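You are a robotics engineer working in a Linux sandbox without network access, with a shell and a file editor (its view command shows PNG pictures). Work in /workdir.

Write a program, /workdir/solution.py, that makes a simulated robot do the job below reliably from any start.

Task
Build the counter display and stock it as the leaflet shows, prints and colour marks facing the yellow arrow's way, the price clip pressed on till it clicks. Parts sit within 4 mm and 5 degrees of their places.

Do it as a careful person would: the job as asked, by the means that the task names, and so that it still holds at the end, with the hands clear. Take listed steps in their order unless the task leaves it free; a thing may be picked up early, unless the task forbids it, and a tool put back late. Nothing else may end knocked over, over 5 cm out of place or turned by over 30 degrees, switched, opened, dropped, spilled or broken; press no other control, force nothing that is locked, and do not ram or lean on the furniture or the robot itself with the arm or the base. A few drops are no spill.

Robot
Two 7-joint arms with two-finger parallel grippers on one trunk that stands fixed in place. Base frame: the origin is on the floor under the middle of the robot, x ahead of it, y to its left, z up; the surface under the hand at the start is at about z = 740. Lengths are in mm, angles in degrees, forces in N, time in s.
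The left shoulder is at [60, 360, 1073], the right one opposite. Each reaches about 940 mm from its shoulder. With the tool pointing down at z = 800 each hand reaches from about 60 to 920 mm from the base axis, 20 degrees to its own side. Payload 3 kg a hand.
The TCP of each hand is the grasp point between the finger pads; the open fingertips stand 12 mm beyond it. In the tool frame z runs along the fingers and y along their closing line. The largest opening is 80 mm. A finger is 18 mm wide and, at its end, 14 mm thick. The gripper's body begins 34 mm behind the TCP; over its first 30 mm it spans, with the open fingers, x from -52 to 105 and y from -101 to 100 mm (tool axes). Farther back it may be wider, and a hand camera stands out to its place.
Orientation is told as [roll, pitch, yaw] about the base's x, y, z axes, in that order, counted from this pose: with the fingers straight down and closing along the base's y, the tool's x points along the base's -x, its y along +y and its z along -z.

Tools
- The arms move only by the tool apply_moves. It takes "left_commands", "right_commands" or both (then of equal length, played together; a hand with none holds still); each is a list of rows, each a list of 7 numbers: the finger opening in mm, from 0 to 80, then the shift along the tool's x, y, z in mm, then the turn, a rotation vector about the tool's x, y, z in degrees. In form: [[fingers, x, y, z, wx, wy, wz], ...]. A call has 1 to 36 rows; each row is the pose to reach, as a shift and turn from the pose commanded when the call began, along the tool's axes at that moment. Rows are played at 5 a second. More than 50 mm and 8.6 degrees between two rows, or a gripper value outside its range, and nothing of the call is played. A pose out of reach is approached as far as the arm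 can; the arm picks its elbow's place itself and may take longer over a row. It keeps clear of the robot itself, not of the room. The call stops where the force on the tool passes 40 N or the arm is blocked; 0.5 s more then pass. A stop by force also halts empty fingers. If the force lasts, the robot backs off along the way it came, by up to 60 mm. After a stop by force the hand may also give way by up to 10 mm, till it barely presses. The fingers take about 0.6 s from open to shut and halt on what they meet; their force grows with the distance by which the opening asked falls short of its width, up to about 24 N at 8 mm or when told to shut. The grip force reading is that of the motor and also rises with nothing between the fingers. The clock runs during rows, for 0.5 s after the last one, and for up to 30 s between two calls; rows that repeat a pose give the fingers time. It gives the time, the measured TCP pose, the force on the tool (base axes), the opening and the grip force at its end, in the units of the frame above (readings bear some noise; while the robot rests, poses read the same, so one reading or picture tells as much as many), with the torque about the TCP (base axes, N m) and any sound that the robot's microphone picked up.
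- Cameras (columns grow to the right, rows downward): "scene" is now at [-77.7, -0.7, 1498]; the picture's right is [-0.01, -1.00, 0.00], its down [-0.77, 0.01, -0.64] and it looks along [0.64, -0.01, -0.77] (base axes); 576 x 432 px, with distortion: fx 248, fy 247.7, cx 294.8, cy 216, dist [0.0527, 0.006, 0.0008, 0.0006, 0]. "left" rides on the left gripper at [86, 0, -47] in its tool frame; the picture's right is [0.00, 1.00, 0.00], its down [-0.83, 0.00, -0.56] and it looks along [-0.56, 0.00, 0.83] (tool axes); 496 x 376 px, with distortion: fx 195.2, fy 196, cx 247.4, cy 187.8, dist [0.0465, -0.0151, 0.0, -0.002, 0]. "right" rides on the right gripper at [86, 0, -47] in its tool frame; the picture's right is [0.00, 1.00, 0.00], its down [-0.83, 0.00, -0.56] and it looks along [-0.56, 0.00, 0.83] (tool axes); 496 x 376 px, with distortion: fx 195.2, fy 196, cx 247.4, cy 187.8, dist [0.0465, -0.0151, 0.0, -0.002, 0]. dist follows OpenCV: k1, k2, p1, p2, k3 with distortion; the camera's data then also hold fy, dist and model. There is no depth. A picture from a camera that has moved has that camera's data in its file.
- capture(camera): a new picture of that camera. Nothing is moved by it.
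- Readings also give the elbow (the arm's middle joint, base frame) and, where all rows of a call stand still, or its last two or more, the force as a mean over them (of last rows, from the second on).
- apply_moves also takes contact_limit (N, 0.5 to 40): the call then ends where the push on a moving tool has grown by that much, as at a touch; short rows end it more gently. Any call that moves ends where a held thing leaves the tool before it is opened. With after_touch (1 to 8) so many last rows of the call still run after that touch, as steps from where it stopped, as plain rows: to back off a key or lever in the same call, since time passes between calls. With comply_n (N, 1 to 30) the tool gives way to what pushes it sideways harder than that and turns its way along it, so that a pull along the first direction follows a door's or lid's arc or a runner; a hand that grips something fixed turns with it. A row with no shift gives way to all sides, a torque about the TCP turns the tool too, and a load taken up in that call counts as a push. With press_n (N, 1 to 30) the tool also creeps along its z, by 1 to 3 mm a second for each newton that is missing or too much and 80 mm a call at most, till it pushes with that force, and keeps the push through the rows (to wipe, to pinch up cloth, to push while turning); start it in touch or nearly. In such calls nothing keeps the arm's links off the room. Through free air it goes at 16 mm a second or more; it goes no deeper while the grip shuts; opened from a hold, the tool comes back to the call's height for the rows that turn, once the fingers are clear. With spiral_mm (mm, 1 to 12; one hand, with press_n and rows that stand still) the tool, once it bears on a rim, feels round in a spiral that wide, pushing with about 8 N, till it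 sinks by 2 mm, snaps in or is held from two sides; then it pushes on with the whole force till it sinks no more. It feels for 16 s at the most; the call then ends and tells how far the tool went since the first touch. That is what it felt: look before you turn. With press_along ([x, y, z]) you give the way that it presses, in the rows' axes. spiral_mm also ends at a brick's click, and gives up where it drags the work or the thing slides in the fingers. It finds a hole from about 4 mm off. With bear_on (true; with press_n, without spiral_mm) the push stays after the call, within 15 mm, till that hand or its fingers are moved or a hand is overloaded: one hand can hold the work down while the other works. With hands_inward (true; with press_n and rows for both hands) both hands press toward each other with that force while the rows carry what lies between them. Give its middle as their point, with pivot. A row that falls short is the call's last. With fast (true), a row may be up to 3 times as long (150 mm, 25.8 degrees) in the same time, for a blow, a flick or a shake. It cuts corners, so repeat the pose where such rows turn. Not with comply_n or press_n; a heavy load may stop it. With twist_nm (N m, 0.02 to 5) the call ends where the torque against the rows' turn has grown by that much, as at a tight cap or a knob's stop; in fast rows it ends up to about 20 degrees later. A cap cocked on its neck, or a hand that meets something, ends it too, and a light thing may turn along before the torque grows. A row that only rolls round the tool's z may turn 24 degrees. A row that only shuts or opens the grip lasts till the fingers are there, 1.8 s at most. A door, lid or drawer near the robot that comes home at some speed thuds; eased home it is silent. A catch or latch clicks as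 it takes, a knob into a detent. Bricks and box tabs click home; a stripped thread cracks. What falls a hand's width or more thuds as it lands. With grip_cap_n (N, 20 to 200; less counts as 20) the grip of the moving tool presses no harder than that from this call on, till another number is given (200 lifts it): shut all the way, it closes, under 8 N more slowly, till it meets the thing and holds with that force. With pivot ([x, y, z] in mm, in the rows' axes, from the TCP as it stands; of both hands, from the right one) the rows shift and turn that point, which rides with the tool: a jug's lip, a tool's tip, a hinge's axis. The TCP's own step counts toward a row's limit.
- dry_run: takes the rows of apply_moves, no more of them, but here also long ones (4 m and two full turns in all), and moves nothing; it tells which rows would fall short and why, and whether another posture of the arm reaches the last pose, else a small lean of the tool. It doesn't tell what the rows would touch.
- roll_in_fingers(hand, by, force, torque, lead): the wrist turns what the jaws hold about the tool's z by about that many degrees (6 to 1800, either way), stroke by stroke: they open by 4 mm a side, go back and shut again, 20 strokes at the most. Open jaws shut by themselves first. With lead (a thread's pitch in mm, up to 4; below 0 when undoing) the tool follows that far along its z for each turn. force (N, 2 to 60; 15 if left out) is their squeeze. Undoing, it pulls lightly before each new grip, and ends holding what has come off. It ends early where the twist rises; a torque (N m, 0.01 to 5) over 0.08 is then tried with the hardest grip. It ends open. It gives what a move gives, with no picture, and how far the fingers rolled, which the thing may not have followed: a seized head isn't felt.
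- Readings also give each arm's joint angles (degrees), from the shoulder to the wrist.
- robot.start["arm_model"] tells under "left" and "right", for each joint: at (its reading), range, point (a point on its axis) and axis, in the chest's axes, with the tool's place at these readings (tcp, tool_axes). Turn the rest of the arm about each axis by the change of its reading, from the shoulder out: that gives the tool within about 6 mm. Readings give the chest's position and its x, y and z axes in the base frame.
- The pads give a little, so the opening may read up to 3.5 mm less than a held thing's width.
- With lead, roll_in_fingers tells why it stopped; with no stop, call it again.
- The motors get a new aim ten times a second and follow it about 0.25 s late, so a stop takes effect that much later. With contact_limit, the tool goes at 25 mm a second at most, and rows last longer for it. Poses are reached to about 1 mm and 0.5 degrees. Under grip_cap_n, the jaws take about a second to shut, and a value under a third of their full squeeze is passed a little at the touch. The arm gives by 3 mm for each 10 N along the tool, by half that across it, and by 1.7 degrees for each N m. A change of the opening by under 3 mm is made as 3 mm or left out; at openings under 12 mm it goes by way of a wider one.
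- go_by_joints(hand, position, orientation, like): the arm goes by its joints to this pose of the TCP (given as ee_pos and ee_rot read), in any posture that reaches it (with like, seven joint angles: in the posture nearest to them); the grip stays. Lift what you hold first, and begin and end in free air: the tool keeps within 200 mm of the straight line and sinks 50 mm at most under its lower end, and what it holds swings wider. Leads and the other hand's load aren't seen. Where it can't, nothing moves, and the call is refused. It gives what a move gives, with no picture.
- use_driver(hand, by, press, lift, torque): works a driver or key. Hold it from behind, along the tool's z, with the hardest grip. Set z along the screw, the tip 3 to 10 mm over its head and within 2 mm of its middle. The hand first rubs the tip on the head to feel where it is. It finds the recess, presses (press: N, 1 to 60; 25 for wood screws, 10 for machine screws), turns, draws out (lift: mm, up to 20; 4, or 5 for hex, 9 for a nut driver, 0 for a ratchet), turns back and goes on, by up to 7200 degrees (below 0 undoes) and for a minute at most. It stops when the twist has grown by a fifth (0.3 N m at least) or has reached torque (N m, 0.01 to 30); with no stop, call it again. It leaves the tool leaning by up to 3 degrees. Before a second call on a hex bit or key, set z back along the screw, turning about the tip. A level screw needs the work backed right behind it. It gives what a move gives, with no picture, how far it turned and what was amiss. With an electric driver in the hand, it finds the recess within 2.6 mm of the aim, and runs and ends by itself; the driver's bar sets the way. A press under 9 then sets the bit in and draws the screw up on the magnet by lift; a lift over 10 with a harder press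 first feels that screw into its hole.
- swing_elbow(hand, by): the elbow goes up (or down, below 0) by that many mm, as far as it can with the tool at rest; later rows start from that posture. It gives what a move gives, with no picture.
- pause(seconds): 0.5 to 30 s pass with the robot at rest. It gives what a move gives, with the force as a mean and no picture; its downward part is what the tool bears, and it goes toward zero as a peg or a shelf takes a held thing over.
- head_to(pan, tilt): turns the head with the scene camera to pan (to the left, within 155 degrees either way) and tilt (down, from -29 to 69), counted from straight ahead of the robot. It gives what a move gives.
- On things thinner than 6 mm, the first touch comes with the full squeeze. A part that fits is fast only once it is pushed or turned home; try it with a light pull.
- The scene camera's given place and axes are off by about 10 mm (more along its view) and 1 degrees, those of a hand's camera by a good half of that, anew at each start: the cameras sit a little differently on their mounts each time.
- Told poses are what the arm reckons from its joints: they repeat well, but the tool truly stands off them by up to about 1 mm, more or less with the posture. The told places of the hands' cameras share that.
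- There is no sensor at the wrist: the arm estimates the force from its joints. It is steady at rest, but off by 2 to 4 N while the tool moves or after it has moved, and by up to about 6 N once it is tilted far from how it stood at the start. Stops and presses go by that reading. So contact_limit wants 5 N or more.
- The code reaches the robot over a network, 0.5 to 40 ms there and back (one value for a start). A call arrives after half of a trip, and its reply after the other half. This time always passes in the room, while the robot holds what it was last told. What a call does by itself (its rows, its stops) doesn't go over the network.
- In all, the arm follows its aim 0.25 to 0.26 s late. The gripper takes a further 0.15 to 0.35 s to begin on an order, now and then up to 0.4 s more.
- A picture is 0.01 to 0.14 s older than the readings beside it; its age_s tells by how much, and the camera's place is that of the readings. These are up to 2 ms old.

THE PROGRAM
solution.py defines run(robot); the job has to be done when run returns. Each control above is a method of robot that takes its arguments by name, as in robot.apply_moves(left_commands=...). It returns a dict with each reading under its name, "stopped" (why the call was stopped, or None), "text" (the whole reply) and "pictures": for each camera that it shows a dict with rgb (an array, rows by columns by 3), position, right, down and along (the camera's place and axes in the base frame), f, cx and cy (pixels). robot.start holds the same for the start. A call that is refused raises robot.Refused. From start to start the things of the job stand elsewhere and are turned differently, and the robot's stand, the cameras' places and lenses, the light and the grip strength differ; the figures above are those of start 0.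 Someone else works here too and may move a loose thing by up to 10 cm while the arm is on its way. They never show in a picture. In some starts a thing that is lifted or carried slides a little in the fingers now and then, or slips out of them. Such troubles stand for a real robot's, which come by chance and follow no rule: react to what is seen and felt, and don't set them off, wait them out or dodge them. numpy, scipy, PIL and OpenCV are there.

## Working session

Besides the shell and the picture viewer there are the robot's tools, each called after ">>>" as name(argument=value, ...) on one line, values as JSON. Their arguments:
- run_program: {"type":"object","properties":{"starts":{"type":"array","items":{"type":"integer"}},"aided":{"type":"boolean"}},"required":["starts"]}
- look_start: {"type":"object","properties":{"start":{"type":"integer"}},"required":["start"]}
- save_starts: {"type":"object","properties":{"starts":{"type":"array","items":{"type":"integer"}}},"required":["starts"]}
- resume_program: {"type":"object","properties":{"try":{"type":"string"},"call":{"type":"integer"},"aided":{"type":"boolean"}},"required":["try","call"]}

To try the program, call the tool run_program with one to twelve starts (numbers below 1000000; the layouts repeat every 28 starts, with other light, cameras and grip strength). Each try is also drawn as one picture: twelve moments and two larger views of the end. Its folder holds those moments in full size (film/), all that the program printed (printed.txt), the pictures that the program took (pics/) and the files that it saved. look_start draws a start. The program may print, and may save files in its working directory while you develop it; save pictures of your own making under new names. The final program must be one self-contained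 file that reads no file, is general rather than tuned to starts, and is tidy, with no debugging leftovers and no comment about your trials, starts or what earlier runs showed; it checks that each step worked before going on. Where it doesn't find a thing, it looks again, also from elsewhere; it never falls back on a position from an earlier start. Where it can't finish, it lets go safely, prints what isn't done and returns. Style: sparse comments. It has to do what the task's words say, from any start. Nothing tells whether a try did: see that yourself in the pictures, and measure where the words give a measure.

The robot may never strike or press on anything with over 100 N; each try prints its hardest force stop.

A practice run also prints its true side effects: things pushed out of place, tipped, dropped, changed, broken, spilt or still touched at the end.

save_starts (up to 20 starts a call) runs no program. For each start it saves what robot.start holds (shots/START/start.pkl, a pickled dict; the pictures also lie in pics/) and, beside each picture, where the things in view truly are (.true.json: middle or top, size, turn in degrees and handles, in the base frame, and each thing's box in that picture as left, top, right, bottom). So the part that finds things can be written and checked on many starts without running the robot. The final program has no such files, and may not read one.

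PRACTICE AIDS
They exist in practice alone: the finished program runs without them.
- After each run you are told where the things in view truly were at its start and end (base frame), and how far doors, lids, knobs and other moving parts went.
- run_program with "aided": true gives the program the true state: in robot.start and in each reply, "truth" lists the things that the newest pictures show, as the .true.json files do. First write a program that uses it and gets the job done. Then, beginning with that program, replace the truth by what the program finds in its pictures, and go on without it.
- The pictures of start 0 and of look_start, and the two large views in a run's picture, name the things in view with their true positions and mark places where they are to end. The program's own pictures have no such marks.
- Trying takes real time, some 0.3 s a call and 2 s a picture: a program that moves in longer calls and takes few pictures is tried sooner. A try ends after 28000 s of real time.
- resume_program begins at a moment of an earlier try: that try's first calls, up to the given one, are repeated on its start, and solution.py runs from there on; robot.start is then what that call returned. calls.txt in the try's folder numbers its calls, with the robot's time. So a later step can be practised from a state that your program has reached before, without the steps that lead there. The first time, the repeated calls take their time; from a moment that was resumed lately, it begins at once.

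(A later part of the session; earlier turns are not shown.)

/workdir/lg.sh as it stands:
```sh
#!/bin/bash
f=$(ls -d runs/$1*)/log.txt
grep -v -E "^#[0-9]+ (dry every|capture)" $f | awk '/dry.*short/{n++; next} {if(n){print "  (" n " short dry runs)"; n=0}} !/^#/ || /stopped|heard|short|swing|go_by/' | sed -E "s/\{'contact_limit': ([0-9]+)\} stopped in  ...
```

```bash
cd /workdir && cat src/j_job.py src/i_hands.py
```

```text
# ---------------------------------------------------------------- the job

MOST_GOES = 14
MOST_TROUBLES = 3


class Job(Handler):
    rack_eased = False

    def spanning(self, y, entry, rest):
        """The pose of a part that joins the wings: it meets them at one height and comes to rest at another."""
        left, right = sorted((apply(wing.pose, [0, y, entry]) for wing in self.wings),
                             key=lambda point: point @ self.base.pose[:3, 0])
        return frame(*(left + right)[:2] / 2, TABLE + FLOOR + rest, heading(right - left))

    def steps(self):
        """The parts in the leaflet's order, each with its seat."""
        base, wings, card = self.base, self.wings, (1, 0.7, 1, 1.5, 0.4, 0.3)
        yield self.clip, Seat(lambda: base.pose @ frame(0, -108.6, 39), 21, [base], (2, 0.4, 1, 1, 1, 0.3), 15.5)
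        for wing, side in zip(wings, (-1, 1)):
            yield wing, Seat(lambda s=side: base.pose @ frame(s * SIDE, 11.9, FLOOR), 32, [base],
                             (0.6, 0.8, 0.7, 0.3, 1.5, 0.3))
        yield self.brace, Seat(lambda: self.spanning(82.5, 89, 40), 49, [base, *wings], card, aside=5)
        for kind, (y, z) in STEPS.items():
            yield self.part[f'{kind} tier'], Seat(lambda y=y, z=z: self.spanning(y, z + 26, z), 26, [base, *wings],
                                                  (1.5, 1, 0.7, 0.7, 0.3, 0.4), aside=-8 * (kind == 'cream'))
        for kind, (colour, x) in itertools.product(('cream', 'serum', 'lip balm'), POCKETS.items()):
            tier = self.part[f'{kind} tier']
            yield self.part[f'{colour} {kind}'], Seat(lambda t=tier, x=x: t.pose @ frame(x, 0, 6), 20, [base, *self.tiers],
                                                      (0.8, 0.8, 1.5, 2, 2, 2))
        yield self.header, Seat(lambda: self.spanning(63.5, 200, 147), 53, [base, *wings, *self.tiers], card)
        yield self.part['topper'], Seat(lambda: self.header.pose @ frame(75, 0, 99), 26, [base, self.header],
                                        (1.5, 0.7, 1.5, 2, 2, 1.5), 21.5)

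    def ways(self, thing, goal):
        """Ways to take a thing to its goal, each with one plan for every hand that holds it."""
        ways = [(plan,) for plan in self.plans(thing, goal) if plan.cost < 15]
        upright = thing.pose[2, 2] > 0.99 and not thing.askew
        return ways if ways or upright else self.relays(thing, goal)

    def slide(self, thing, plans):
        """Moves the rack, or a card along its slot, by gripping or by pushing it."""
        obstacles = self.obstacles(thing)
        plans = [plan for plan in sorted(plans, key=lambda plan: plan.cost) if self.clearance(
            plan.arm, [plan.pick @ plan.grasp.pose, plan.place @ plan.grasp.pose], obstacles, plan.grasp.opening) > 2]
        plan = self.choose(thing, plans, 0)
        if not plan:
            return False
        arm, host = plan.arm, thing.host
        by = (plan.place - plan.pick)[:3, 3] @ self.rack.pose[:3, :3] * [1, 1, 0]
        self.make_room(arm, [plan.place @ plan.grasp.pose])
        self.grip(thing, arm, plan.grasp, plan.pick)
        by, start = self.rack.pose[:3, :3] @ by, arm.aim
        things = {t: t.pose for t in self.with_contents(thing)}
        slack = 0 if arm.held else PUSH_GAP * by / np.linalg.norm(by)
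        lift = 2 if host and arm.held else 0
        end = shifted(start, by + slack)
        self.move(arm, raised(start, lift), raised(end, lift), end, step=5, rest=0, bearing=True, contact_limit=18)
        gone = (arm.pose - start)[:3, 3] * [1, 1, 0] - slack
        self.move(arm, shifted(arm.aim, -0.5 * slack), bearing=True)
        self.let_go(arm, plan.grasp.opening)
        thing.host = host
        for t, pose in things.items():
            t.pose = shifted(pose, gone)
        return True

    def cost_of(self, thing, goal):
        return min((way[0].cost for way in self.ways(thing, goal)), default=np.inf)

    def slide_header(self, thing, goal):
        """The header stands in the hand's way in the rack; it can slide along its slot."""
        header, start = self.header, self.header.pose
        if header not in self.things or header.host is not self.rack or thing is header:
            return False
        now, before, plans = apply(inv(self.rack.pose), start[:3, 3])[0], self.cost_of(thing, goal), []
        for x in (-100, 100, -88, -80, 80, -74):
            header.pose = end = self.rack.pose @ frame(x)
            clear = header.corners[:, 0].min() > self.left.shoulder[0] + 100
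            after = self.cost_of(thing, goal) if clear and abs(x - now) > 15 else np.inf
            header.pose = start
            if after < before - 1:
                plans += [plan._replace(cost=plan.cost + after)
                          for plan in self.plans(header, end, grasps_of('header') + pushing_grasps(np.sign(x - now)))]
        return self.slide(header, plans)

    def ease_rack(self, thing, goal):
        """The display stands in the hand's way at the rack; the rack can give a little."""
        rack, start, plans = self.rack, thing.pose, []
        if thing.host is not rack or self.rack_eased:
            return False
        before = self.cost_of(thing, goal)
        for far, way in itertools.product((25, 38), (90, 60, 120, 30, 150)):
            by = far * (rack.pose @ frame(yaw=way))[:3, 0]
            thing.pose = shifted(start, by)
            after = self.cost_of(thing, goal)
            thing.pose = start
            if after < before - 1:
                plans += [plan._replace(cost=plan.cost + after + far / 10)
                          for plan in self.plans(rack, shifted(rack.pose, by))]
        self.rack_eased = self.slide(rack, plans)
        return self.rack_eased

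    def draw_out(self, thing, goal):
        """Draws a thing that lies flat with the fingertips to where there is room to grip it."""
        flat = abs(thing.pose[2, :2]).max() > 0.95 and not thing.round and not thing.host
        plan = flat and self.choose(thing, self.drags(thing, goal), 0)
        if not plan:
            return False
        arm = plan.arm
        self.make_room(arm, [plan.place @ plan.grasp.pose])
        pose = self.approach(thing, arm, plan.grasp, plan.pick)
        if abs(self.lower(arm, raised(pose, -7), [(0, 12)], 5) - 7) < 3:
            pressed = raised(arm.pose, -1.3)
            self.move(arm, pressed, bearing=True)
            self.move(arm, shifted(pressed, (plan.place - plan.pick)[:3, 3]), step=4, bearing=True, contact_limit=25)
            thing.pose = shifted(thing.pose, (arm.pose - pressed)[:3, 3] * [1, 1, 0])
        self.move(arm, raised(arm.aim, 50), step=12)
        thing.sure = False
        return True

    def move_aside(self, thing, goal):
        """Sets a thing down where it can be gripped as its goal needs."""
        if not thing.goods and thing not in self.tiers:
            return False
        stops = (spot @ frame(yaw=yaw) for spot in self.free_spots(thing) for yaw in range(0, 360, 45))
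        if thing in self.tiers:
            on_tray = (self.tray.pose @ frame(0, y, 0, yaw) for y in (66, 90, 120) for yaw in (0, 180))
            others = self.obstacles(thing)
            stops = itertools.chain((stop for stop in on_tray
                                     if gap_between(blocks_of([thing.at(raised(stop, 4))]), others) > 3), stops)
        return self.carry(thing, self.by_way_of(thing, goal, stops))

    def carry(self, thing, plans):
        plan = self.choose(thing, plans)
        if not plan:
            return False
        self.grip(thing, plan.arm, plan.grasp, plan.pick)
        self.lift(plan.arm)
        self.set_down(plan.arm, plan.grasp.opening, plan.place)
        return True

    def lay_out(self, thing, _):
        """Takes a fallen thing out into the open."""
        if thing.host or thing.pose[2, 2] > 0.99 or not self.carry(thing, self.lay_outs(thing)):
            return False
        thing.sure, thing.askew = False, not thing.resting(thing.pose)
        return True

    def look_again(self, thing, _):
        if thing.host or thing.examined:
            return False
        self.examine(thing)
        return True

    def clear_around(self, thing, _):
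        """Sets aside the nearest of the loose things that stand around a thing."""
        gaps = {t: gap_between(blocks_of([t]), blocks_of([thing]), 200) for t in self.things
                if t is not thing and not t.host and (t.goods or t in self.tiers)}
        for other in sorted((t for t in gaps if gaps[t] < 100), key=gaps.get):
            spots = (spot for spot in self.free_spots(other)
                     if np.linalg.norm(spot[:3, 3] - thing.middle) > 90 + thing.shape.radius + other.shape.radius)
            plans = [plan for spot in itertools.islice(spots, 8)
                     for plan in self.plans(other, spot @ frame(yaw=heading(other.pose[:, 0])))]
            if self.carry(other, sorted(plans, key=lambda plan: plan.cost)):
                return True
        return False

    def fetch(self, thing, seat):
        """Gets a thing into the hand that can put it in. Gives that hand's grasp and the thing's spin, or None."""
        if thing not in self.things:
            self.look_for(thing)
        elif not thing.host and not thing.sure:
            self.examine(thing)
        goal = seat.goal()
        ways = self.ways(thing, goal)
        first = self.choose(thing, [way[0] for way in ways], seat.depth + HOVER)
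        if not first:
            remedies = (self.move_aside, self.draw_out, self.slide_header, self.ease_rack, self.look_again, self.lay_out,
                        self.clear_around)
            if not any(remedy(thing, goal) for remedy in remedies):
                raise Trouble(f'there is no way to take the {thing.name}')
            return None
        last = next(way[-1] for way in ways if way[0] is first)
        self.grip(thing, first.arm, first.grasp, first.pick)
        self.lift(first.arm)
        if last is not first:
            self.hand_over(first.arm, first.grasp.opening, last.arm, last.grasp, first.place)
        return last.arm, last.grasp, inv(goal) @ last.place

    def in_place(self, thing, seat, views):
        """Whether these views show a thing in its seat."""
        things = [thing, *(host for host in seat.hosts if host in self.things)]
        support, count = fit(views, things, self.freedoms(things), self.things, (6, 3))[thing]
        log('  placed',thing.name,'%.2f/%d'%(support,count))
        return (support > 0.2 or count < 15) and self.sits(thing, seat, 1.2)

    def put_back(self):
        for arm in self.arms:
            if arm.held:
                self.set_down(arm, min(80, arm.width + 14), self.home)

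    def install(self, thing, seat):
        """Gets a thing into its seat. After a setback, what is in doubt is looked for before the next go."""
        hold = doubted = None
        troubles, self.base.reviewed = 0, False
        for _ in range(MOST_GOES):
            try:
                if hold:
                    self.swing_out(hold[0])
                else:
                    self.put_back()
                if doubted:
                    before = self.base.pose
                    self.look_for(doubted)
                    self.base.reviewed |= doubted is self.base and apart(before, self.base.pose)[0] < 5
                    doubted = None
                hold = hold or self.fetch(thing, seat)
                if hold:
                    arm, grasp, spin = hold
                    self.insert(arm, grasp, seat, spin)
                    if (self.in_place(thing, seat, [self.picture(arm)]) or thing is self.clip
                            or self.in_place(thing, seat, self.review(thing))):
                        return
                    raise Moved(thing, 'is not in its place')
            except Moved as moved:
                log('  MOVED',moved)
                print(f'Looking again, as {moved}.')
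                doubted = moved.thing
            except Trouble as trouble:
                log('  TROUBLE',trouble)
                troubles += 1
                if troubles == MOST_TROUBLES:
                    raise
                print(f'Trying again, as {trouble}.')
                doubted = doubted or (self.base if hold and hold[0].held else thing)
            hold = hold if hold and hold[0].held else None
        raise Trouble(f'the {thing.name} does not get to its place')

    def inspect(self):
        """Looks at the display from the front. Gives the parts that are not in their places."""
        points = grid_of(self.base.pose, (-120, 0, 120), (-110, 70), (40, 250))
        views = []
        for arm in self.arms:
            self.park(self.other(arm))
            views.append(self.look(arm, points, 290, azimuth=heading(self.base.pose[:, 1]) - 35 * arm.side, dip=42))
        parts = self.with_contents(self.base)
        supports = fit(views, parts, self.freedoms(parts), self.things, (5, 3))
        log('  inspect',' '.join('%s %.2f/%d'%(t.name[:8],*r) for t,r in supports.items()))
        return [thing for thing, seat in self.steps()
                if (supports[thing][0] < 0.15 and supports[thing][1] > 30) or not self.sits(thing, seat, 1.2)]

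    def stand_down(self):
        """Puts down whatever is held and takes both hands away."""
        try:
            self.put_back()
        except (Trouble, Moved) as trouble:
            print(f'Not put back, as {trouble}.')
        for arm in self.arms:
            if arm.held:
                self.lower(arm, at_height(arm.aim, TABLE + 10), [], 6)
                self.let_go(arm, min(80, arm.width + 14))
        for arm in self.arms:
            try:
                self.park(arm)
            except Trouble as trouble:
                print(f'Not clear, as {trouble}.')


# ---------------------------------------------------------------- picking up and putting in

Seat = collections.namedtuple('Seat', 'goal depth hosts play hook aside', defaults=(0, 0))
HOVER = 20.0
FIRMLY = (0.5, 0.3, 0.5, 0.4, 0.5, 0.4)
RETRIES = ((0, 0), (0, 0), (0, 1.1), (0, -1.1), (1.1, 0), (-1.1, 0), (0, 2.1), (0, -2.1), (1.3, 1.3), (-1.3, -1.3),
           (1.3, -1.3), (-1.3, 1.3), (0, 3.1), (0, -3.1))


class Handler(Planner):
    """Picks things up and sets them down, looking before and after."""

    home = None

    def nearby(self, thing, views):
        """What shares a holder with a thing and stands close to it, as far as these views show it."""
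        return [t for t in self.things if t is not thing and thing.host and thing.host in (t, t.host)
                and np.linalg.norm(t.middle - thing.middle) < t.shape.radius + thing.shape.radius + 30
                and any(view.inside(view.project(t.corners)).mean() > 0.3 for view in views)]

    def recheck(self, thing, views):
        """Brings a thing's pose up to date; it has to be about where it was."""
        before = thing.pose
        evidence = [Evidence(view, [t for t in self.things if t is not thing]) for view in views]
< truncated lines 295-311 >
...f, arm, pose, slow, limit, up=UP):
        """Goes down to a pose, gently within some spans of height above it. Gives the height left."""
        heights, height = [], (arm.aim - pose)[:3, 3] @ up
        while height > 0:
            gentle = any(low < height < high + 3 for low, high in slow)
            height = max(0, height - (1.2 if gentle else 4.5))
            heights.append(height)
        self.move(arm, *(shifted(pose, h * up) for h in heights), rest=0, bearing=True, contact_limit=limit)
        return (arm.pose - pose)[:3, 3] @ up

    def approach(self, thing, arm, grasp, pick):
        """Brings the open fingers just over a thing, by a last look at it. Gives the pose of the grasp."""
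        spin = inv(thing.pose) @ pick
        pose = pick @ grasp.pose
        over = shifted(pose, 50 * way_up(pose))
        self.make_room(arm, [pose, over])
        self.fingers(arm, grasp.opening)
        self.travel(arm, over, rest=2)
        self.recheck(thing, [self.picture(arm)])
        thing.pose = thing.pose @ spin
        pose = thing.pose @ grasp.pose
        self.move(arm, shifted(pose, 27 * way_up(pose)), rest=0)
        return pose

    def grip(self, thing, arm, grasp, pick):
        pose = self.approach(thing, arm, grasp, pick)
        up = way_up(pose)
        if grasp.touch:
            left = self.lower(arm, shifted(pose, -3.5 * up), [(0, 14)], 5, up) - 3.5
            self.move(arm, shifted(pose, max(left + 1, -1) * up), bearing=True)
        else:
            left = self.lower(arm, pose, [(10, 24)], 8, up)
        if left > 2.5 or (grasp.width and not self.close_on(thing, arm, grasp)):
            arm.misses.append(pose)
            self.move(arm, shifted(pose, 50 * up))
            raise Moved(thing, 'could not be reached by the fingers' if left > 2.5 else 'was not between the fingers')
        self.home = thing.pose

    def close_on(self, thing, arm, grasp):
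        """Shuts the fingers, and opens them again if they don't meet the width expected."""
        self.fingers(arm, 0)
        if abs(arm.opening - grasp.width + 0.5) > min(4.5, 1 + grasp.width / 4):
            self.fingers(arm, grasp.opening)
            return False
        # The jaws centre and square what they hold, and squash what is hollow.
        slip = untwist(inv(arm.pose) @ thing.pose @ grasp.pose) * [1, 0, 1, 0, 1, 0]
        arm.held, arm.grip, arm.width = thing, twist(slip) @ inv(grasp.pose), arm.opening
        if thing.hollow and abs(grasp.pose[:3, 1] @ (thing.shape.high - thing.shape.low)) < grasp.width + 1:
            squash = np.clip(1 - (arm.opening + 0.6) / grasp.width, 0, 0.05)
            thing.shape = joined((thing.usual, np.diag([*(1 - squash * abs(grasp.pose[:3, 1])), 1])))
        thing.host, thing.askew = None, False
        arm.settle(arm.pose)
        return True

    def lift(self, arm):
        self.move(arm, raised(arm.aim, 14), step=4, rest=0, contact_limit=20)

    def let_go(self, arm, opening):
        if arm.held:
            arm.release()
            self.fingers(arm, opening)
        self.move(arm, raised(arm.aim, 22), step=12, rest=0, contact_limit=12)
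        self.move(arm, raised(arm.aim, 28), rest=2)

    def watch(self, arm, final):
        """Brings the other hand's camera to where it sees the foot of the held thing from the side, if it can."""
        thing = arm.held
        low, high = thing.shape.low, thing.shape.high
        points = grid_of(thing.pose, *np.c_[low, (low + high) / 2, high][:2], [low[2] - 10, low[2] + 15])
        keep_off = [arm.hand(final, 80), arm.hand(raised(final, 70), 80), thing.at(final @ arm.grip)]
        try:
            self.aim_at(self.other(arm), points, 180 + 0.25 * thing.shape.radius, azimuth=heading(arm.pose[:, 1]),
                        dip=36, either=True, extra=self.body(arm), keep_off=keep_off)
            return [self.other(arm)]
        except Trouble:
            log('  no watcher')
            return []

    def fit_held(self, arm, views):
        """Fits the held thing from several guesses of how it has slid; it has slid only if that fits plainly better."""
        thing = arm.held
        others = [t for t in self.things if t is not thing]
        evidence = [Evidence(view, others) for view in views]
        area = sum(e.gain(thing)[1] for e in evidence) + 200

        def rate(pose, sigma, radii, tries):
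            trial = thing.at(pose)
            support, _ = fit(views, [trial], [Free([trial], sigma, arm.pose)], others, radii, tries)[trial]
            gained, covered = sum(e.gain(trial) for e in evidence)
            shift, tilt = apart(thing.pose, trial.pose)
            doubt = 0.003 * np.hypot(shift, tilt) + min(tilt, 4.5) * 1.2 / thing.shape.radius + 0.05 * (tries > 0)
            merit = support * min(1, 0.6 + 0.5 * covered / area) + gained / area - doubt
            return Find(merit, gained / area, support, trial.pose)

        finds = [rate(thing.pose, FIRMLY, (3, 2.5), 0)]
        near = [(0, down, 0) for down in range(-4, 21, 4)] + [(3, 0, 0), (-3, 0, 0), (0, 2, 4), (0, 2, -4)]
        for slides in (near, itertools.product((0, 5, -5), (-10, 0, 5, 10, 16), (0, 8, -8, 18, -18))):
            finds += [rate(raised(arm.pose @ twist([aside, 0, 0, 0, turn, 0]) @ arm.grip, -down),
                           (2, 0.4, 2, 0.6, 2.5, 0.6), (10, 4, 2.5), 100) for aside, down, turn in slides]
            best = max(finds, key=lambda find: find.merit)
            if best.support > 0.4:
                break
        log('  held still %.2f %.2f %.2f slid %.2f %.2f %.2f'%(*finds[0][:3],*max(finds[1:],key=lambda f:f[0])[:3]),untwist(inv(arm.pose)@max(finds[1:],key=lambda f:f[0])[3]@inv(thing.pose)@arm.pose))
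        if best.support > 0.2:
            thing.pose = best.pose

    def sight(self, arm, hosts, views):
        """Finds how a thing lies in the fingers and how its hosts stand. Gives the most that any has shifted."""
        thing = arm.held
        before = {t: t.corners for t in (thing, *hosts)}
        log_before=thing.pose
        wobbles = [Free([view], [1, 1, 1, 0.15, 0.15, 0.15]) for view in views if view.camera != arm.name]
        if hosts:
            fit(views, hosts, [*self.freedoms(hosts), *wobbles], self.things, (9, 4))
        self.fit_held(arm, views)
        held = Free([thing], FIRMLY, arm.pose)
        r=fit(views, [thing, *hosts], [held, *self.freedoms(hosts), *wobbles], self.things, (3, 2.5), 0)
        arm.grip = inv(arm.pose) @ thing.pose
        log('  sight',thing.name,untwist(inv(arm.pose)@thing.pose@inv(log_before)@arm.pose),' '.join('%s %.2f/%d'%(t.name[:7],*q) for t,q in r.items()))
        if hosts:
            self.check_base(views)
        return max(np.linalg.norm(t.corners - corners, axis=1).max() for t, corners in before.items())

    def press_home(self, arm):
        """Pushes harder and harder till there is a click, which may also come as the push eases."""
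        start = arm.aim
        while not self.clicked() and arm.force[2] < 28 and arm.aim[2, 3] > start[2, 3] - 17:
            self.move(arm, raised(arm.aim, -2), bearing=True)
        while not self.clicked() and arm.aim[2, 3] < start[2, 3] + 3:
            self.move(arm, raised(arm.aim, 2), bearing=True)
        return self.clicked()

    def clicked(self):
        return any('snap' in sound or 'click' in sound for sound in self.sounds)

    def descend(self, arm, seat, hand):
        """Lowers a held thing into its seat. One with a hook first lays its long leg against what it hangs on."""
        if seat.hook:
            self.move(arm, hand(seat.depth + 9, -2.5), rest=0)
            if self.lower(arm, hand(seat.hook, -2.5), [(0, 9)], 8) > 2.5:
                return False
            self.move(arm, hand(seat.hook, 0.5), step=1, bearing=True)
        else:
            self.move(arm, hand(seat.depth + 9), rest=0)
        self.sounds.clear()
        left = self.lower(arm, hand(-2, 0.5 if seat.hook else 0), [(seat.depth - 3, seat.depth + 3), (0, 3)], 8) - 2
        log('  lowered',arm.held.name,'left %.1f'%left)
        if arm.held is self.clip:
            return self.clicked() or (left < 5 and self.press_home(arm))
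        return left < 5

    def sits(self, thing, seat, slack=1.0):
        """Whether a thing is in its seat, as far as it is known."""
        off = abs(untwist(inv(seat.goal()) @ thing.pose))
        if thing.round:
            off[3:] = np.degrees(np.arccos(min(1, thing.pose[2, 2]))), 0, 0
        log('  sits',thing.name,off)
        return np.linalg.norm(off[:3]) < 3.8 * slack and off[3:].max() < (7 if thing in self.wings else 4.5) * slack

    def turned(self, arm, grasp):
        """Whether a card has turned far in the fingers."""
        return arm.held.card and apart(arm.held.pose @ grasp.pose, arm.pose)[1] > 11

    def regrip(self, arm, grasp):
        """Stands a card on the table and grips it anew."""
        thing, obstacles = arm.held, self.obstacles(arm.held)
        arm.grip = inv(arm.pose) @ thing.pose
        spots = itertools.islice(self.free_spots(thing), 12)
        places = [spot @ frame(yaw=yaw) for spot in spots for yaw in range(0, 360, 45)]
        costs = [sum(self.access(arm, place @ pose, 12, obstacles) for pose in (grasp.pose, inv(arm.grip)))
                 for place in places]
        if min(costs, default=np.inf) == np.inf:
            raise Trouble(f'there is no room to grip the {thing.name} anew')
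        place = places[np.argmin(costs)]
        log('  REGRIP',thing.name,pstr(place),untwist(arm.grip@grasp.pose))
        self.stand(arm, place)
        self.fingers(arm, grasp.width + 6)
        self.move(arm, place @ grasp.pose, step=4, contact_limit=10)
        self.fingers(arm, 0)
        arm.grip = inv(arm.pose) @ place
        self.lift(arm)

    def look_at_card(self, arm, grasp, goal):
        """Sees, high above its goal, whether a card hangs as it should, and puts that right."""
        for _ in range(3):
            self.travel(arm, arm.eased(at_height(goal @ grasp.pose, 1090)), rest=2)
            self.fit_held(arm, [self.picture(arm)])
            if not self.turned(arm, grasp):
                return
            self.regrip(arm, grasp)
        raise Trouble(f'the {arm.held.name} keeps turning in the fingers')

    def insert(self, arm, grasp, seat, spin):
        thing = arm.held
        hosts = [t for t in seat.hosts if t in self.things]
        size = (thing.shape.high - thing.shape.low)[:2]
        lengthwise = frame(yaw=90 * size.argmax())
        along = across = end = 0
        as_taken = arm.grip

        def hand(lift, back=0):
            # A long part that was held up at one end is tried again with only that end moved.
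            nudge = frame(along, across / (1 + abs(end)), 0, end * np.degrees(across / size.max()))
            return raised(seat.goal() @ lengthwise @ nudge @ inv(lengthwise) @ frame(0, back) @ spin, lift) @ inv(arm.grip)

        def hover():
            if thing.card:
                self.look_at_card(arm, grasp, seat.goal())
            self.make_room(arm, [hand(0), hand(seat.depth + HOVER)])
            self.travel(arm, hand(seat.depth + HOVER, seat.aside), rest=2)
            return self.watch(arm, hand(0)) + [arm]

        watchers = hover()
        for number, (along, across) in enumerate(RETRIES):
            if number % 3 == 2 and thing.goods:
                arm.grip = as_taken
                arm.settle(arm.pose)
            for _ in range(3):
                shift = self.sight(arm, hosts, [self.picture(a) for a in watchers])
                rise = (thing.pose @ lengthwise)[2, 0] * size.max()
                if number and abs(rise) > 6:
                    end = np.sign(rise)
                if shift < 3:
                    break
                if self.turned(arm, grasp) or self.gap_to_other(arm, [hand(0), hand(seat.depth + HOVER)]) < 6:
                    log('  REHOVER')
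                    watchers = hover()
                else:
                    self.move(arm, hand(seat.depth + HOVER), step=20, rest=2)
            if self.descend(arm, seat, hand):
                self.move(arm, raised(arm.pose, 0.3), rest=1, bearing=True)
                if thing is not self.clip:
                    self.sight(arm, hosts, [self.picture(a) for a in watchers])
                if thing is self.clip or self.sits(thing, seat, 2.1 if thing.goods else 1.4):
                    goal, play = seat.goal() @ spin, np.multiply(seat.play, [2, 2, 0, 1, 1, 1])
                    off = np.clip(untwist(inv(goal) @ thing.pose), -play, play)
                    self.put(thing, goal @ twist(off), self.base, seat.play)
                    self.let_go(arm, grasp.opening)
                    return
            self.move(arm, raised(arm.aim, 4), step=2, rest=0, bearing=True)
            self.move(arm, at_height(arm.aim, hand(seat.depth + HOVER)[2, 3]), step=12, rest=2)
        raise Trouble(f'the {thing.name} does not go in')

    def stand(self, arm, place):
        """Lowers a held thing to a place, till it is borne."""
        thing = arm.held
        self.make_room(arm, [place @ inv(arm.grip)])
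        self.travel(arm, raised(place, 25) @ inv(arm.grip), rest=2)
        self.sight(arm, [], [self.picture(arm)])
        self.move(arm, raised(place, 12) @ inv(arm.grip), rest=0)
        left = self.lower(arm, raised(place, -9) @ inv(arm.grip), [(0, 12)], 6) - 9
        log('  set down',thing.name,'left %.1f'%left)
        if left < -8.3:
            raise Trouble(f'nothing bears the {thing.name}')

    def set_down(self, arm, opening, place):
        self.stand(arm, place)
        self.put(arm.held, place)
        self.let_go(arm, opening)

    def hand_over(self, giver, opening, taker, grasp, meeting):
        """One hand holds a thing in the air, and the other takes it by another grasp."""
        thing = giver.held
        self.travel(giver, meeting @ inv(giver.grip), rest=2)
        self.fingers(taker, grasp.opening)
        for _ in range(3):
            self.travel(taker, thing.pose @ grasp.pose @ frame(0, 0, -40), rest=2)
            view = self.picture(taker)
            self.sight(giver, [], [view, self.picture(giver)])
            view.pose, seen = view.told @ taker.mount, thing.at(thing.pose)
            r=fit([view], [seen], [Free([seen], [1.2, 1.2, 1.2, 0.3, 0.3, 0.3])], radii=(5, 2.5))
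            log('  taker sees',untwist(inv(thing.pose)@seen.pose),r[seen])
            pose = seen.pose @ grasp.pose
            self.move(taker, pose @ frame(0, 0, -25), rest=0)
            if not self.move(taker, pose, step=4, contact_limit=6):
                thing.pose = seen.pose
                if self.close_on(thing, taker, grasp):
                    giver.release()
                    self.fingers(giver, opening)
                    self.move(giver, giver.aim @ frame(0, 0, -50), step=12, rest=0)
                    return
            self.move(taker, pose @ frame(0, 0, -40), step=12)
        raise Trouble(f'the {thing.name} does not pass from hand to hand')
```

```bash
cd /workdir && ./lg.sh 048_start132 170 | head -70
```

```text
 search [(2411, 0.39), (454, 0.17)]
 search [(6448, 0.47), (2112, 0.39)]
 search [(0, 0.06), (0, 0.0)]
 search base [(3453, 0.4), (3384, 0.4), (3220, 0.4), (3191, 0.4)]
 search base [(4019, 0.4), (3668, 0.4), (1495, 0.24), (1344, 0.22)]
 search base [(4304, 0.39), (4187, 0.41), (3733, 0.37), (3657, 0.39)]
 search [(20, 0.3), (3, 0.09)]
 search [(2362, 0.71), (1331, 0.59)]
 search [(1597, 0.36), (0, 0.0)]
leaflet 0.83 0.63 (592.6 -333.8 745.0 | -91.8 0.0 -30.7)
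 turns base [38994, 35575, 27707, 27523]
mount left [ -0. 2.7 -15.3 0. -0.4 0. 3.8 -2.3 -0.2] 1.5
 turns base [55075, 51598, 37711, 37665]
mount right [ 1.8 0.3 10.4 -0. 0.1 0. 0.5 0.2 -0.2] 1.2
 search cream tier [(13063, 0.8), (13057, 0.8), (8320, 0.65), (8320, 0.65)]
 found cream tier 13064 0.56 0.80 (395.3 -260.9 749.0 | -90.0 0.0 0.0) 
 turns cream tier [8636, 7120]
 search lip balm tier [(11552, 0.76), (11551, 0.76), (7478, 0.64), (7477, 0.64)]
 found lip balm tier 11552 0.63 0.76 (461.3 -260.9 749.0 | -90.0 0.0 0.0) 
 turns lip balm tier [8547, 7037]
 search serum tier [(11661, 0.78), (11659, 0.78), (6170, 0.6), (6169, 0.6)]
 found serum tier 11662 0.59 0.78 (527.2 -261.0 749.0 | -90.1 0.0 0.0) 
 turns serum tier [8343, 6652]
mount left [ 0. 3.4 -15.6 0.2 -0.4 0.3] [ 0.1 0.7 -0.3 0.1 -0. 0.2]
mount right [ 2.8 0.3 10.3 -0.1 0. 0. ] [ 1.1 0. -0.1 -0.1 -0.1 -0. ]
tray 0.73 base 0.61 rack 0.66 brace 0.57 header 0.53 near wing 0.47 far wing 0.65 topper 0.64 cream tier 0.82 lip balm tier 0.76 serum tier 0.78 (423.2 29.3 740.0 | -92.3
 kinds [10393, 6905, 7329]
 kinds [4692, 7738, 6144]
 kinds [6041, 7494, 8310]
 search clip [(1104, 0.52), (785, 0.4), (523, 0.82)]
 found clip 1105 0.37 0.52 (249.4 230.2 745.4 | -93.5 0.0 90.0) 
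 turns clip [1482, 898]
 search pink cream [(4629, 0.84), (4620, 0.84), (1961, 0.51), (1949, 0.51)]
 found pink cream 4630 0.83 0.84 (327.0 -428.4 740.0 | 26.5 0.0 0.0) 
 turns pink cream [3553, 2619]
 search green cream [(3077, 0.74), (3077, 0.74), (1183, 0.46), (1182, 0.46)]
 found green cream 3078 0.60 0.74 (325.7 -161.3 749.0 | -90.3 0.0 0.0) 
 turns green cream [2674, 1802]
 search yellow cream [(1887, 0.61), (1886, 0.61), (582, 0.36), (580, 0.36)]
 found yellow cream 1887 0.52 0.61 (325.5 -227.2 749.0 | -90.4 0.0 0.0) 
 turns yellow cream [1965, 1155]
 search pink serum [(1120, 0.66), (1089, 0.64)]
 found pink serum 1120 0.40 0.66 (267.5 -316.3 749.0 | -178.4 0.0 0.0) 
 turns pink serum [719]
 search green serum [(1705, 0.73), (1682, 0.73)]
 found green serum 1705 0.51 0.73 (325.6 -293.2 749.0 | -113.2 0.0 0.0) 
 turns green serum [890]
 search yellow serum [(504, 0.55), (208, 0.2), (23, 0.12)]
 found yellow serum 505 0.04 0.55 (267.5 -204.1 749.0 | -90.9 0.0 0.0) 
 turns yellow serum [90]
 search pink lip balm [(1268, 0.73), (1253, 0.73), (810, 0.58), (809, 0.58)]
 found pink lip balm 1268 0.54 0.73 (267.6 -260.2 749.0 | -90.7 0.0 0.0) 
 turns pink lip balm [1012, 876, 694, 542]
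 search green lip balm [(1437, 0.77), (1391, 0.77), (951, 0.63), (884, 0.61)]
 found green lip balm 1438 0.53 0.77 (267.6 -148.3 749.0 | -89.9 0.0 0.0) 
 turns green lip balm [1116, 1002, 673, 648]
 search yellow lip balm [(1981, 0.66), (1964, 0.66), (1824, 0.63), (1822, 0.63)]
 found yellow lip balm 1982 0.66 0.66 (235.8 -435.8 750.9 | -1.9 0.0 90.0) 
 turns yellow lip balm [1964, 1964, 1963, 1959]
== step 0 clip call 50
 plan clip right 5.7 (46.0 12.7 -7.2 | 165.0 0.0 90.0) of 8
 recheck clip 0.40 [-4.2 0. 2.4 0. -0.4 -0. ]
 search clip [(626, 0.41), (600, 0.37), (573, 0.38), (564, 0.35)]
 cross 0.38
 held still 0.38 0.19 0.20 slid 0.42 0.15 0.34 [ 2. 2.9 -3.6 -0.1 0.1 -0.4]
 sight clip [ 2.2 2.9 -3.7 -0. 0.1 -0.4] clip 0.33/138
 taker sees [-0. 0. -0.1 0. 0. -0. ] (np.float64(0.5057944849188224), 44)
 held still 0.52 0.11 0.42 slid 0.51 0.14 0.47 [-1.3 -0.7 -6.8 0.4 0.6 1.1]
 sight clip [-1.3 0.2 -0.1 0.2 -0.1 -0. ] clip 0.45/171 base 0.53/1368
 cross 0.41
```

View /workdir/runs/048_start132/film.png

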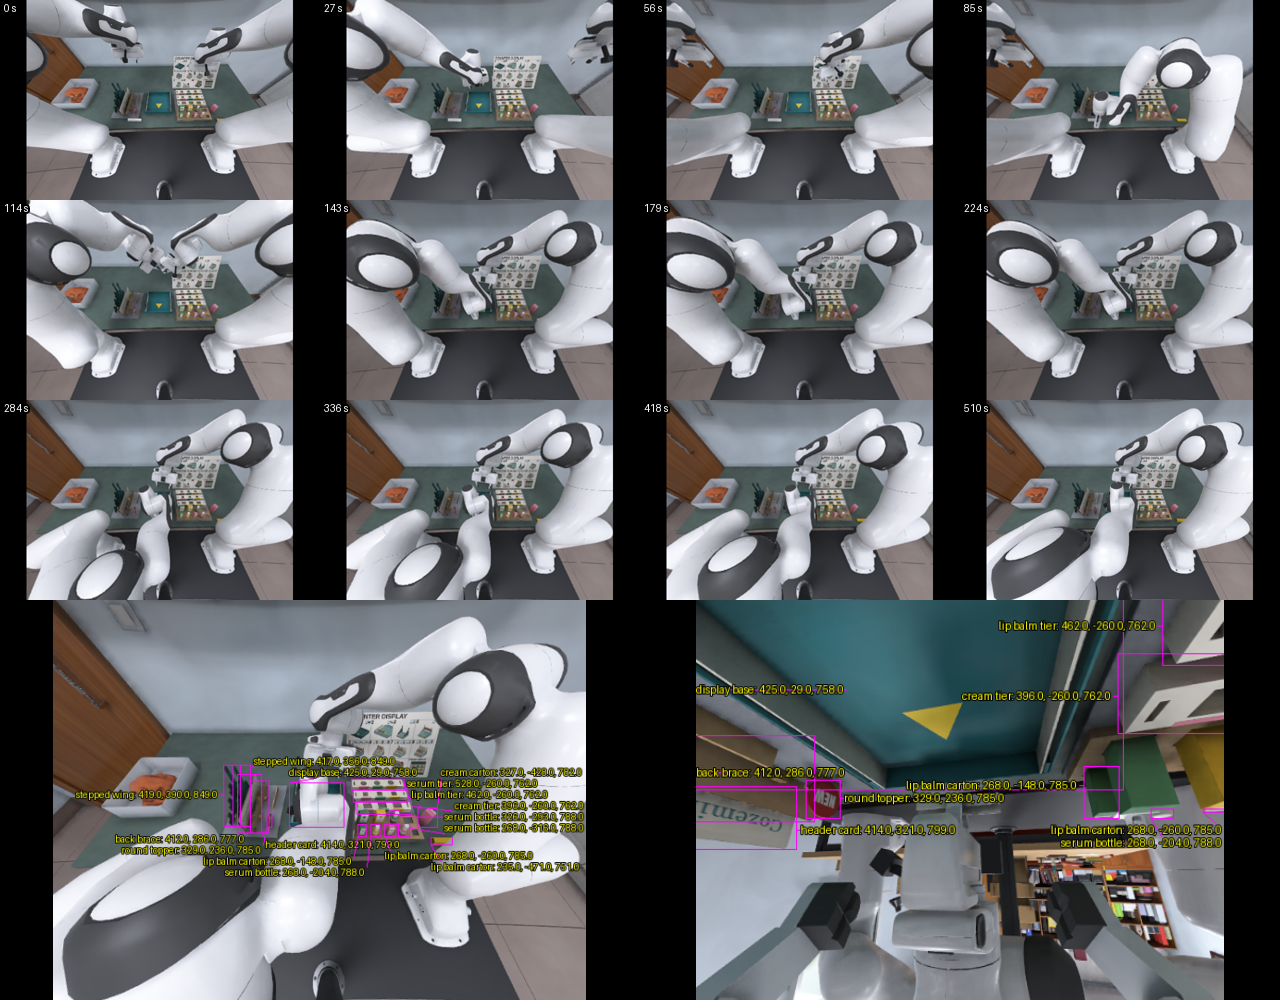

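```bash
cd /workdir && ./lg.sh 048_start132 170 | sed -n 70,110p; cat fp.py; ls runs/048_start132/pics | grep png | head -40 | tr '\n' ' '; grep -n "clip" src/b_models.py src/g_survey.py src/h_plan.py src/f_cell.py
```

```text
 cross 0.41
#84 apply l t144 n7 [316.6, 35.0, 791.8] [-91.9, -14.7, 0.1] w 10.3 F [0.5, -0.6, 2.8] cl8 STOP row 2
 lowered clip left 15.0
 held still 0.52 0.12 0.41 slid 0.57 0.13 0.51 [-0.9 0. -6.4 0.1 -0.2 -0. ]
 sight clip [-0.8 0.1 -6.5 0.1 -0.2 -0.1] clip 0.49/137 base 0.53/1384
 cross 0.40
 held still 0.63 0.13 0.50 slid 0.60 0.13 0.54 [ 1.1 0. -1. 0.1 0.8 0.1]
 sight clip [ 0.2 -0. -0.1 0.1 0.1 0. ] clip 0.50/146 base 0.54/1368
 cross 0.42
#94 apply l t153 n10 [313.2, 32.9, 791.9] [-92.2, -14.7, 0.7] w 10.3 F [0.4, 0.2, 2.5] cl8 STOP row 8
 held still 0.63 0.14 0.49 slid 0.57 0.13 0.51 [-1.4 0. -0.3 -0.1 0.7 -0.1]
 sight clip [ 0.1 -0. -0.2 0. -0. 0.1] clip 0.49/124 base 0.52/1411
 cross 0.33
#101 apply l t160 n10 [313.4, 32.2, 791.9] [-92.1, -14.7, 0.2] w 10.3 F [0.6, -0.9, 2.5] cl8 STOP row 8
 held still 0.65 0.14 0.51 slid 0.57 0.13 0.52 [-0.6 0.1 0.2 0. -0.7 -0.2]
 sight clip [ 0.3 0. -0.2 0.1 0.3 -0. ] clip 0.50/134 base 0.54/1445
 cross 0.43
#108 apply l t167 n10 [311.0, 32.1, 791.8] [-91.8, -14.8, 1.0] w 10.3 F [1.0, 0.5, 3.5] cl8 STOP row 8
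 held still 0.63 0.14 0.50 slid 0.57 0.12 0.51 [-1.6 0.2 -0.3 -0.1 0.4 -0.3]
 sight clip [-0.1 0.1 -0.3 0.1 -0.4 -0.2] clip 0.48/132 base 0.53/1381
 cross 0.43
#115 apply l t174 n10 [312.4, 31.4, 792.0] [-92.2, -14.8, 0.5] w 10.3 F [1.2, -0.6, 2.9] cl8 STOP row 8
 held still 0.66 0.14 0.52 slid 0.59 0.14 0.51 [-0.3 -0.1 0.6 -0. 0.2 0. ]
 sight clip [ 0.1 -0. 0.2 0. 0.4 0. ] clip 0.50/132 base 0.52/1496
 cross 0.39
#122 apply l t181 n10 [311.7, 33.8, 791.9] [-92.2, -14.8, 0.5] w 10.3 F [0.7, -0.9, 3.7] cl8 STOP row 7
 held still 0.65 0.14 0.51 slid 0.57 0.13 0.51 [-0.8 -0. 0.4 -0.1 -1. -0.1]
 sight clip [ 0.1 -0.1 -0.1 -0. 0.1 0.1] clip 0.51/129 base 0.55/1373
 cross 0.26
#129 apply l t188 n10 [314.3, 32.4, 791.8] [-92.2, -14.8, 0.5] w 10.3 F [1.7, -0.8, 2.2] cl8 STOP row 7
 held still 0.66 0.14 0.53 slid 0.60 0.14 0.51 [-0. 0.1 0.4 -0. 0.4 -0.1]
 sight clip [ 0.1 0. 0.2 -0. 0.4 -0. ] clip 0.50/133 base 0.54/1369
 cross 0.43
#136 apply l t195 n10 [310.3, 32.2, 791.9] [-92.0, -15.1, 0.8] w 10.3 F [1.4, 0.3, 2.6] cl8 STOP row 7
 held still 0.65 0.14 0.51 slid 0.60 0.14 0.52 [-0.1 0. -0.3 0. -0. -0. ]
 sight clip [-0.1 -0.3 -0.2 -0. 0. 0.3] clip 0.47/145 base 0.53/1382
 cross 0.44
#143 apply l t202 n10 [313.9, 31.1, 791.9] [-91.9, -15.3, 0.4] w 10.3 F [-0.1, 0.1, 1.8] cl8 STOP row 6
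 held still 0.65 0.14 0.51 slid 0.60 0.14 0.53 [ 0.3 0.3 0. 0.1 0.7 -0.3]
 sight clip [ 0.1 0.2 0.1 0. 0.6 -0.2] clip 0.47/152 base 0.53/1523
 cross 0.41
"""python fp.py RUN_startN cols k name... : grid of a run's saved pictures"""
import sys,cv2,glob
from tools import grid
run,cols,k,*names=sys.argv[1:]
fs=[glob.glob(f'runs/{run}/pics/{n}*.png')[0] for n in names]
grid('a',[cv2.imread(f)[::-1,::-1,::-1] for f in fs],int(cols),float(k),labels=[f.split('/')[-1][:-4] for f in fs])
000_left.png 000_right.png 000_scene.png 005_left.png 009_right.png 012_left.png 016_left.png 022_left.png 026_left.png 031_left.png 034_left.png 040_right.png 044_right.png 047_right.png 052_right.png 055_right.png 059_right.png 066_right.png 081_left.png 082_right.png 097_right.png 098_left.png 107_right.png 108_left.png 110_right.png 111_left.png 118_right.png 119_left.png 126_right.png 127_left.png 134_right.png 135_left.png 141_right.png 142_left.png 149_right.png 150_left.png 157_right.png 158_left.png 164_right.png 165_left.png src/b_models.py:63:def clip_shape(w=55.0, face=-5.3, back=5.3, plate=3.1, lip=3.1, roof=3.0, drop=23.5, short=14.5):
src/b_models.py:64:    return Shape([box(-w, w, face, face + plate, -drop, 0, 'clip'), box(-w, w, face + plate, back - lip, -roof, 0, 'clip'),
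src/b_models.py:65:                  box(-w, w, back - lip, back, -short, 0, 'clip'),
src/g_survey.py:8:           'far wing': (0.5, 2, 0, 0, 1, 0.3), 'topper': (2, 0.7, 0.4, 1.5, 1.5, 1), 'clip': (3, 0.5, 0.4, 1.5, 0, 0.4)}
src/g_survey.py:67:             Part('clip', clip_shape(), ['clip', 'price'], flat, [flip])]
src/g_survey.py:87:        self.base, self.rack, self.tray, self.clip = (self.part[name] for name in ('base', 'rack', 'tray', 'clip'))
src/g_survey.py:157:        return find if in_hole else find._replace(merit=find.merit * np.clip(1.12 - abs(gap) / 18, 0, 1))
src/g_survey.py:303:        """The clip and the goods."""
src/g_survey.py:305:        self.find(self.clip, self.evidence(views, on_fin[:3, 3]), (self.rack.middle, 350), [on_fin])
src/g_survey.py:306:        if self.clip in self.things and self.clip.pose[2, 2] > 0.9:
src/g_survey.py:307:            self.put(self.clip, self.clip.pose, self.rack, IN_RACK['clip'])
src/h_plan.py:30:    if name == 'clip':
src/h_plan.py:46:    """Ways to hold the price clip by its width: by its whole face, or by the lip on its back."""
src/h_plan.py:54:    middle = apply(thing.pose, [0, 0, -7.25]) if thing.name == 'clip' else thing.middle
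src/h_plan.py:80:    if name == 'clip':
src/h_plan.py:276:        if thing is self.clip and not thing.askew:
```

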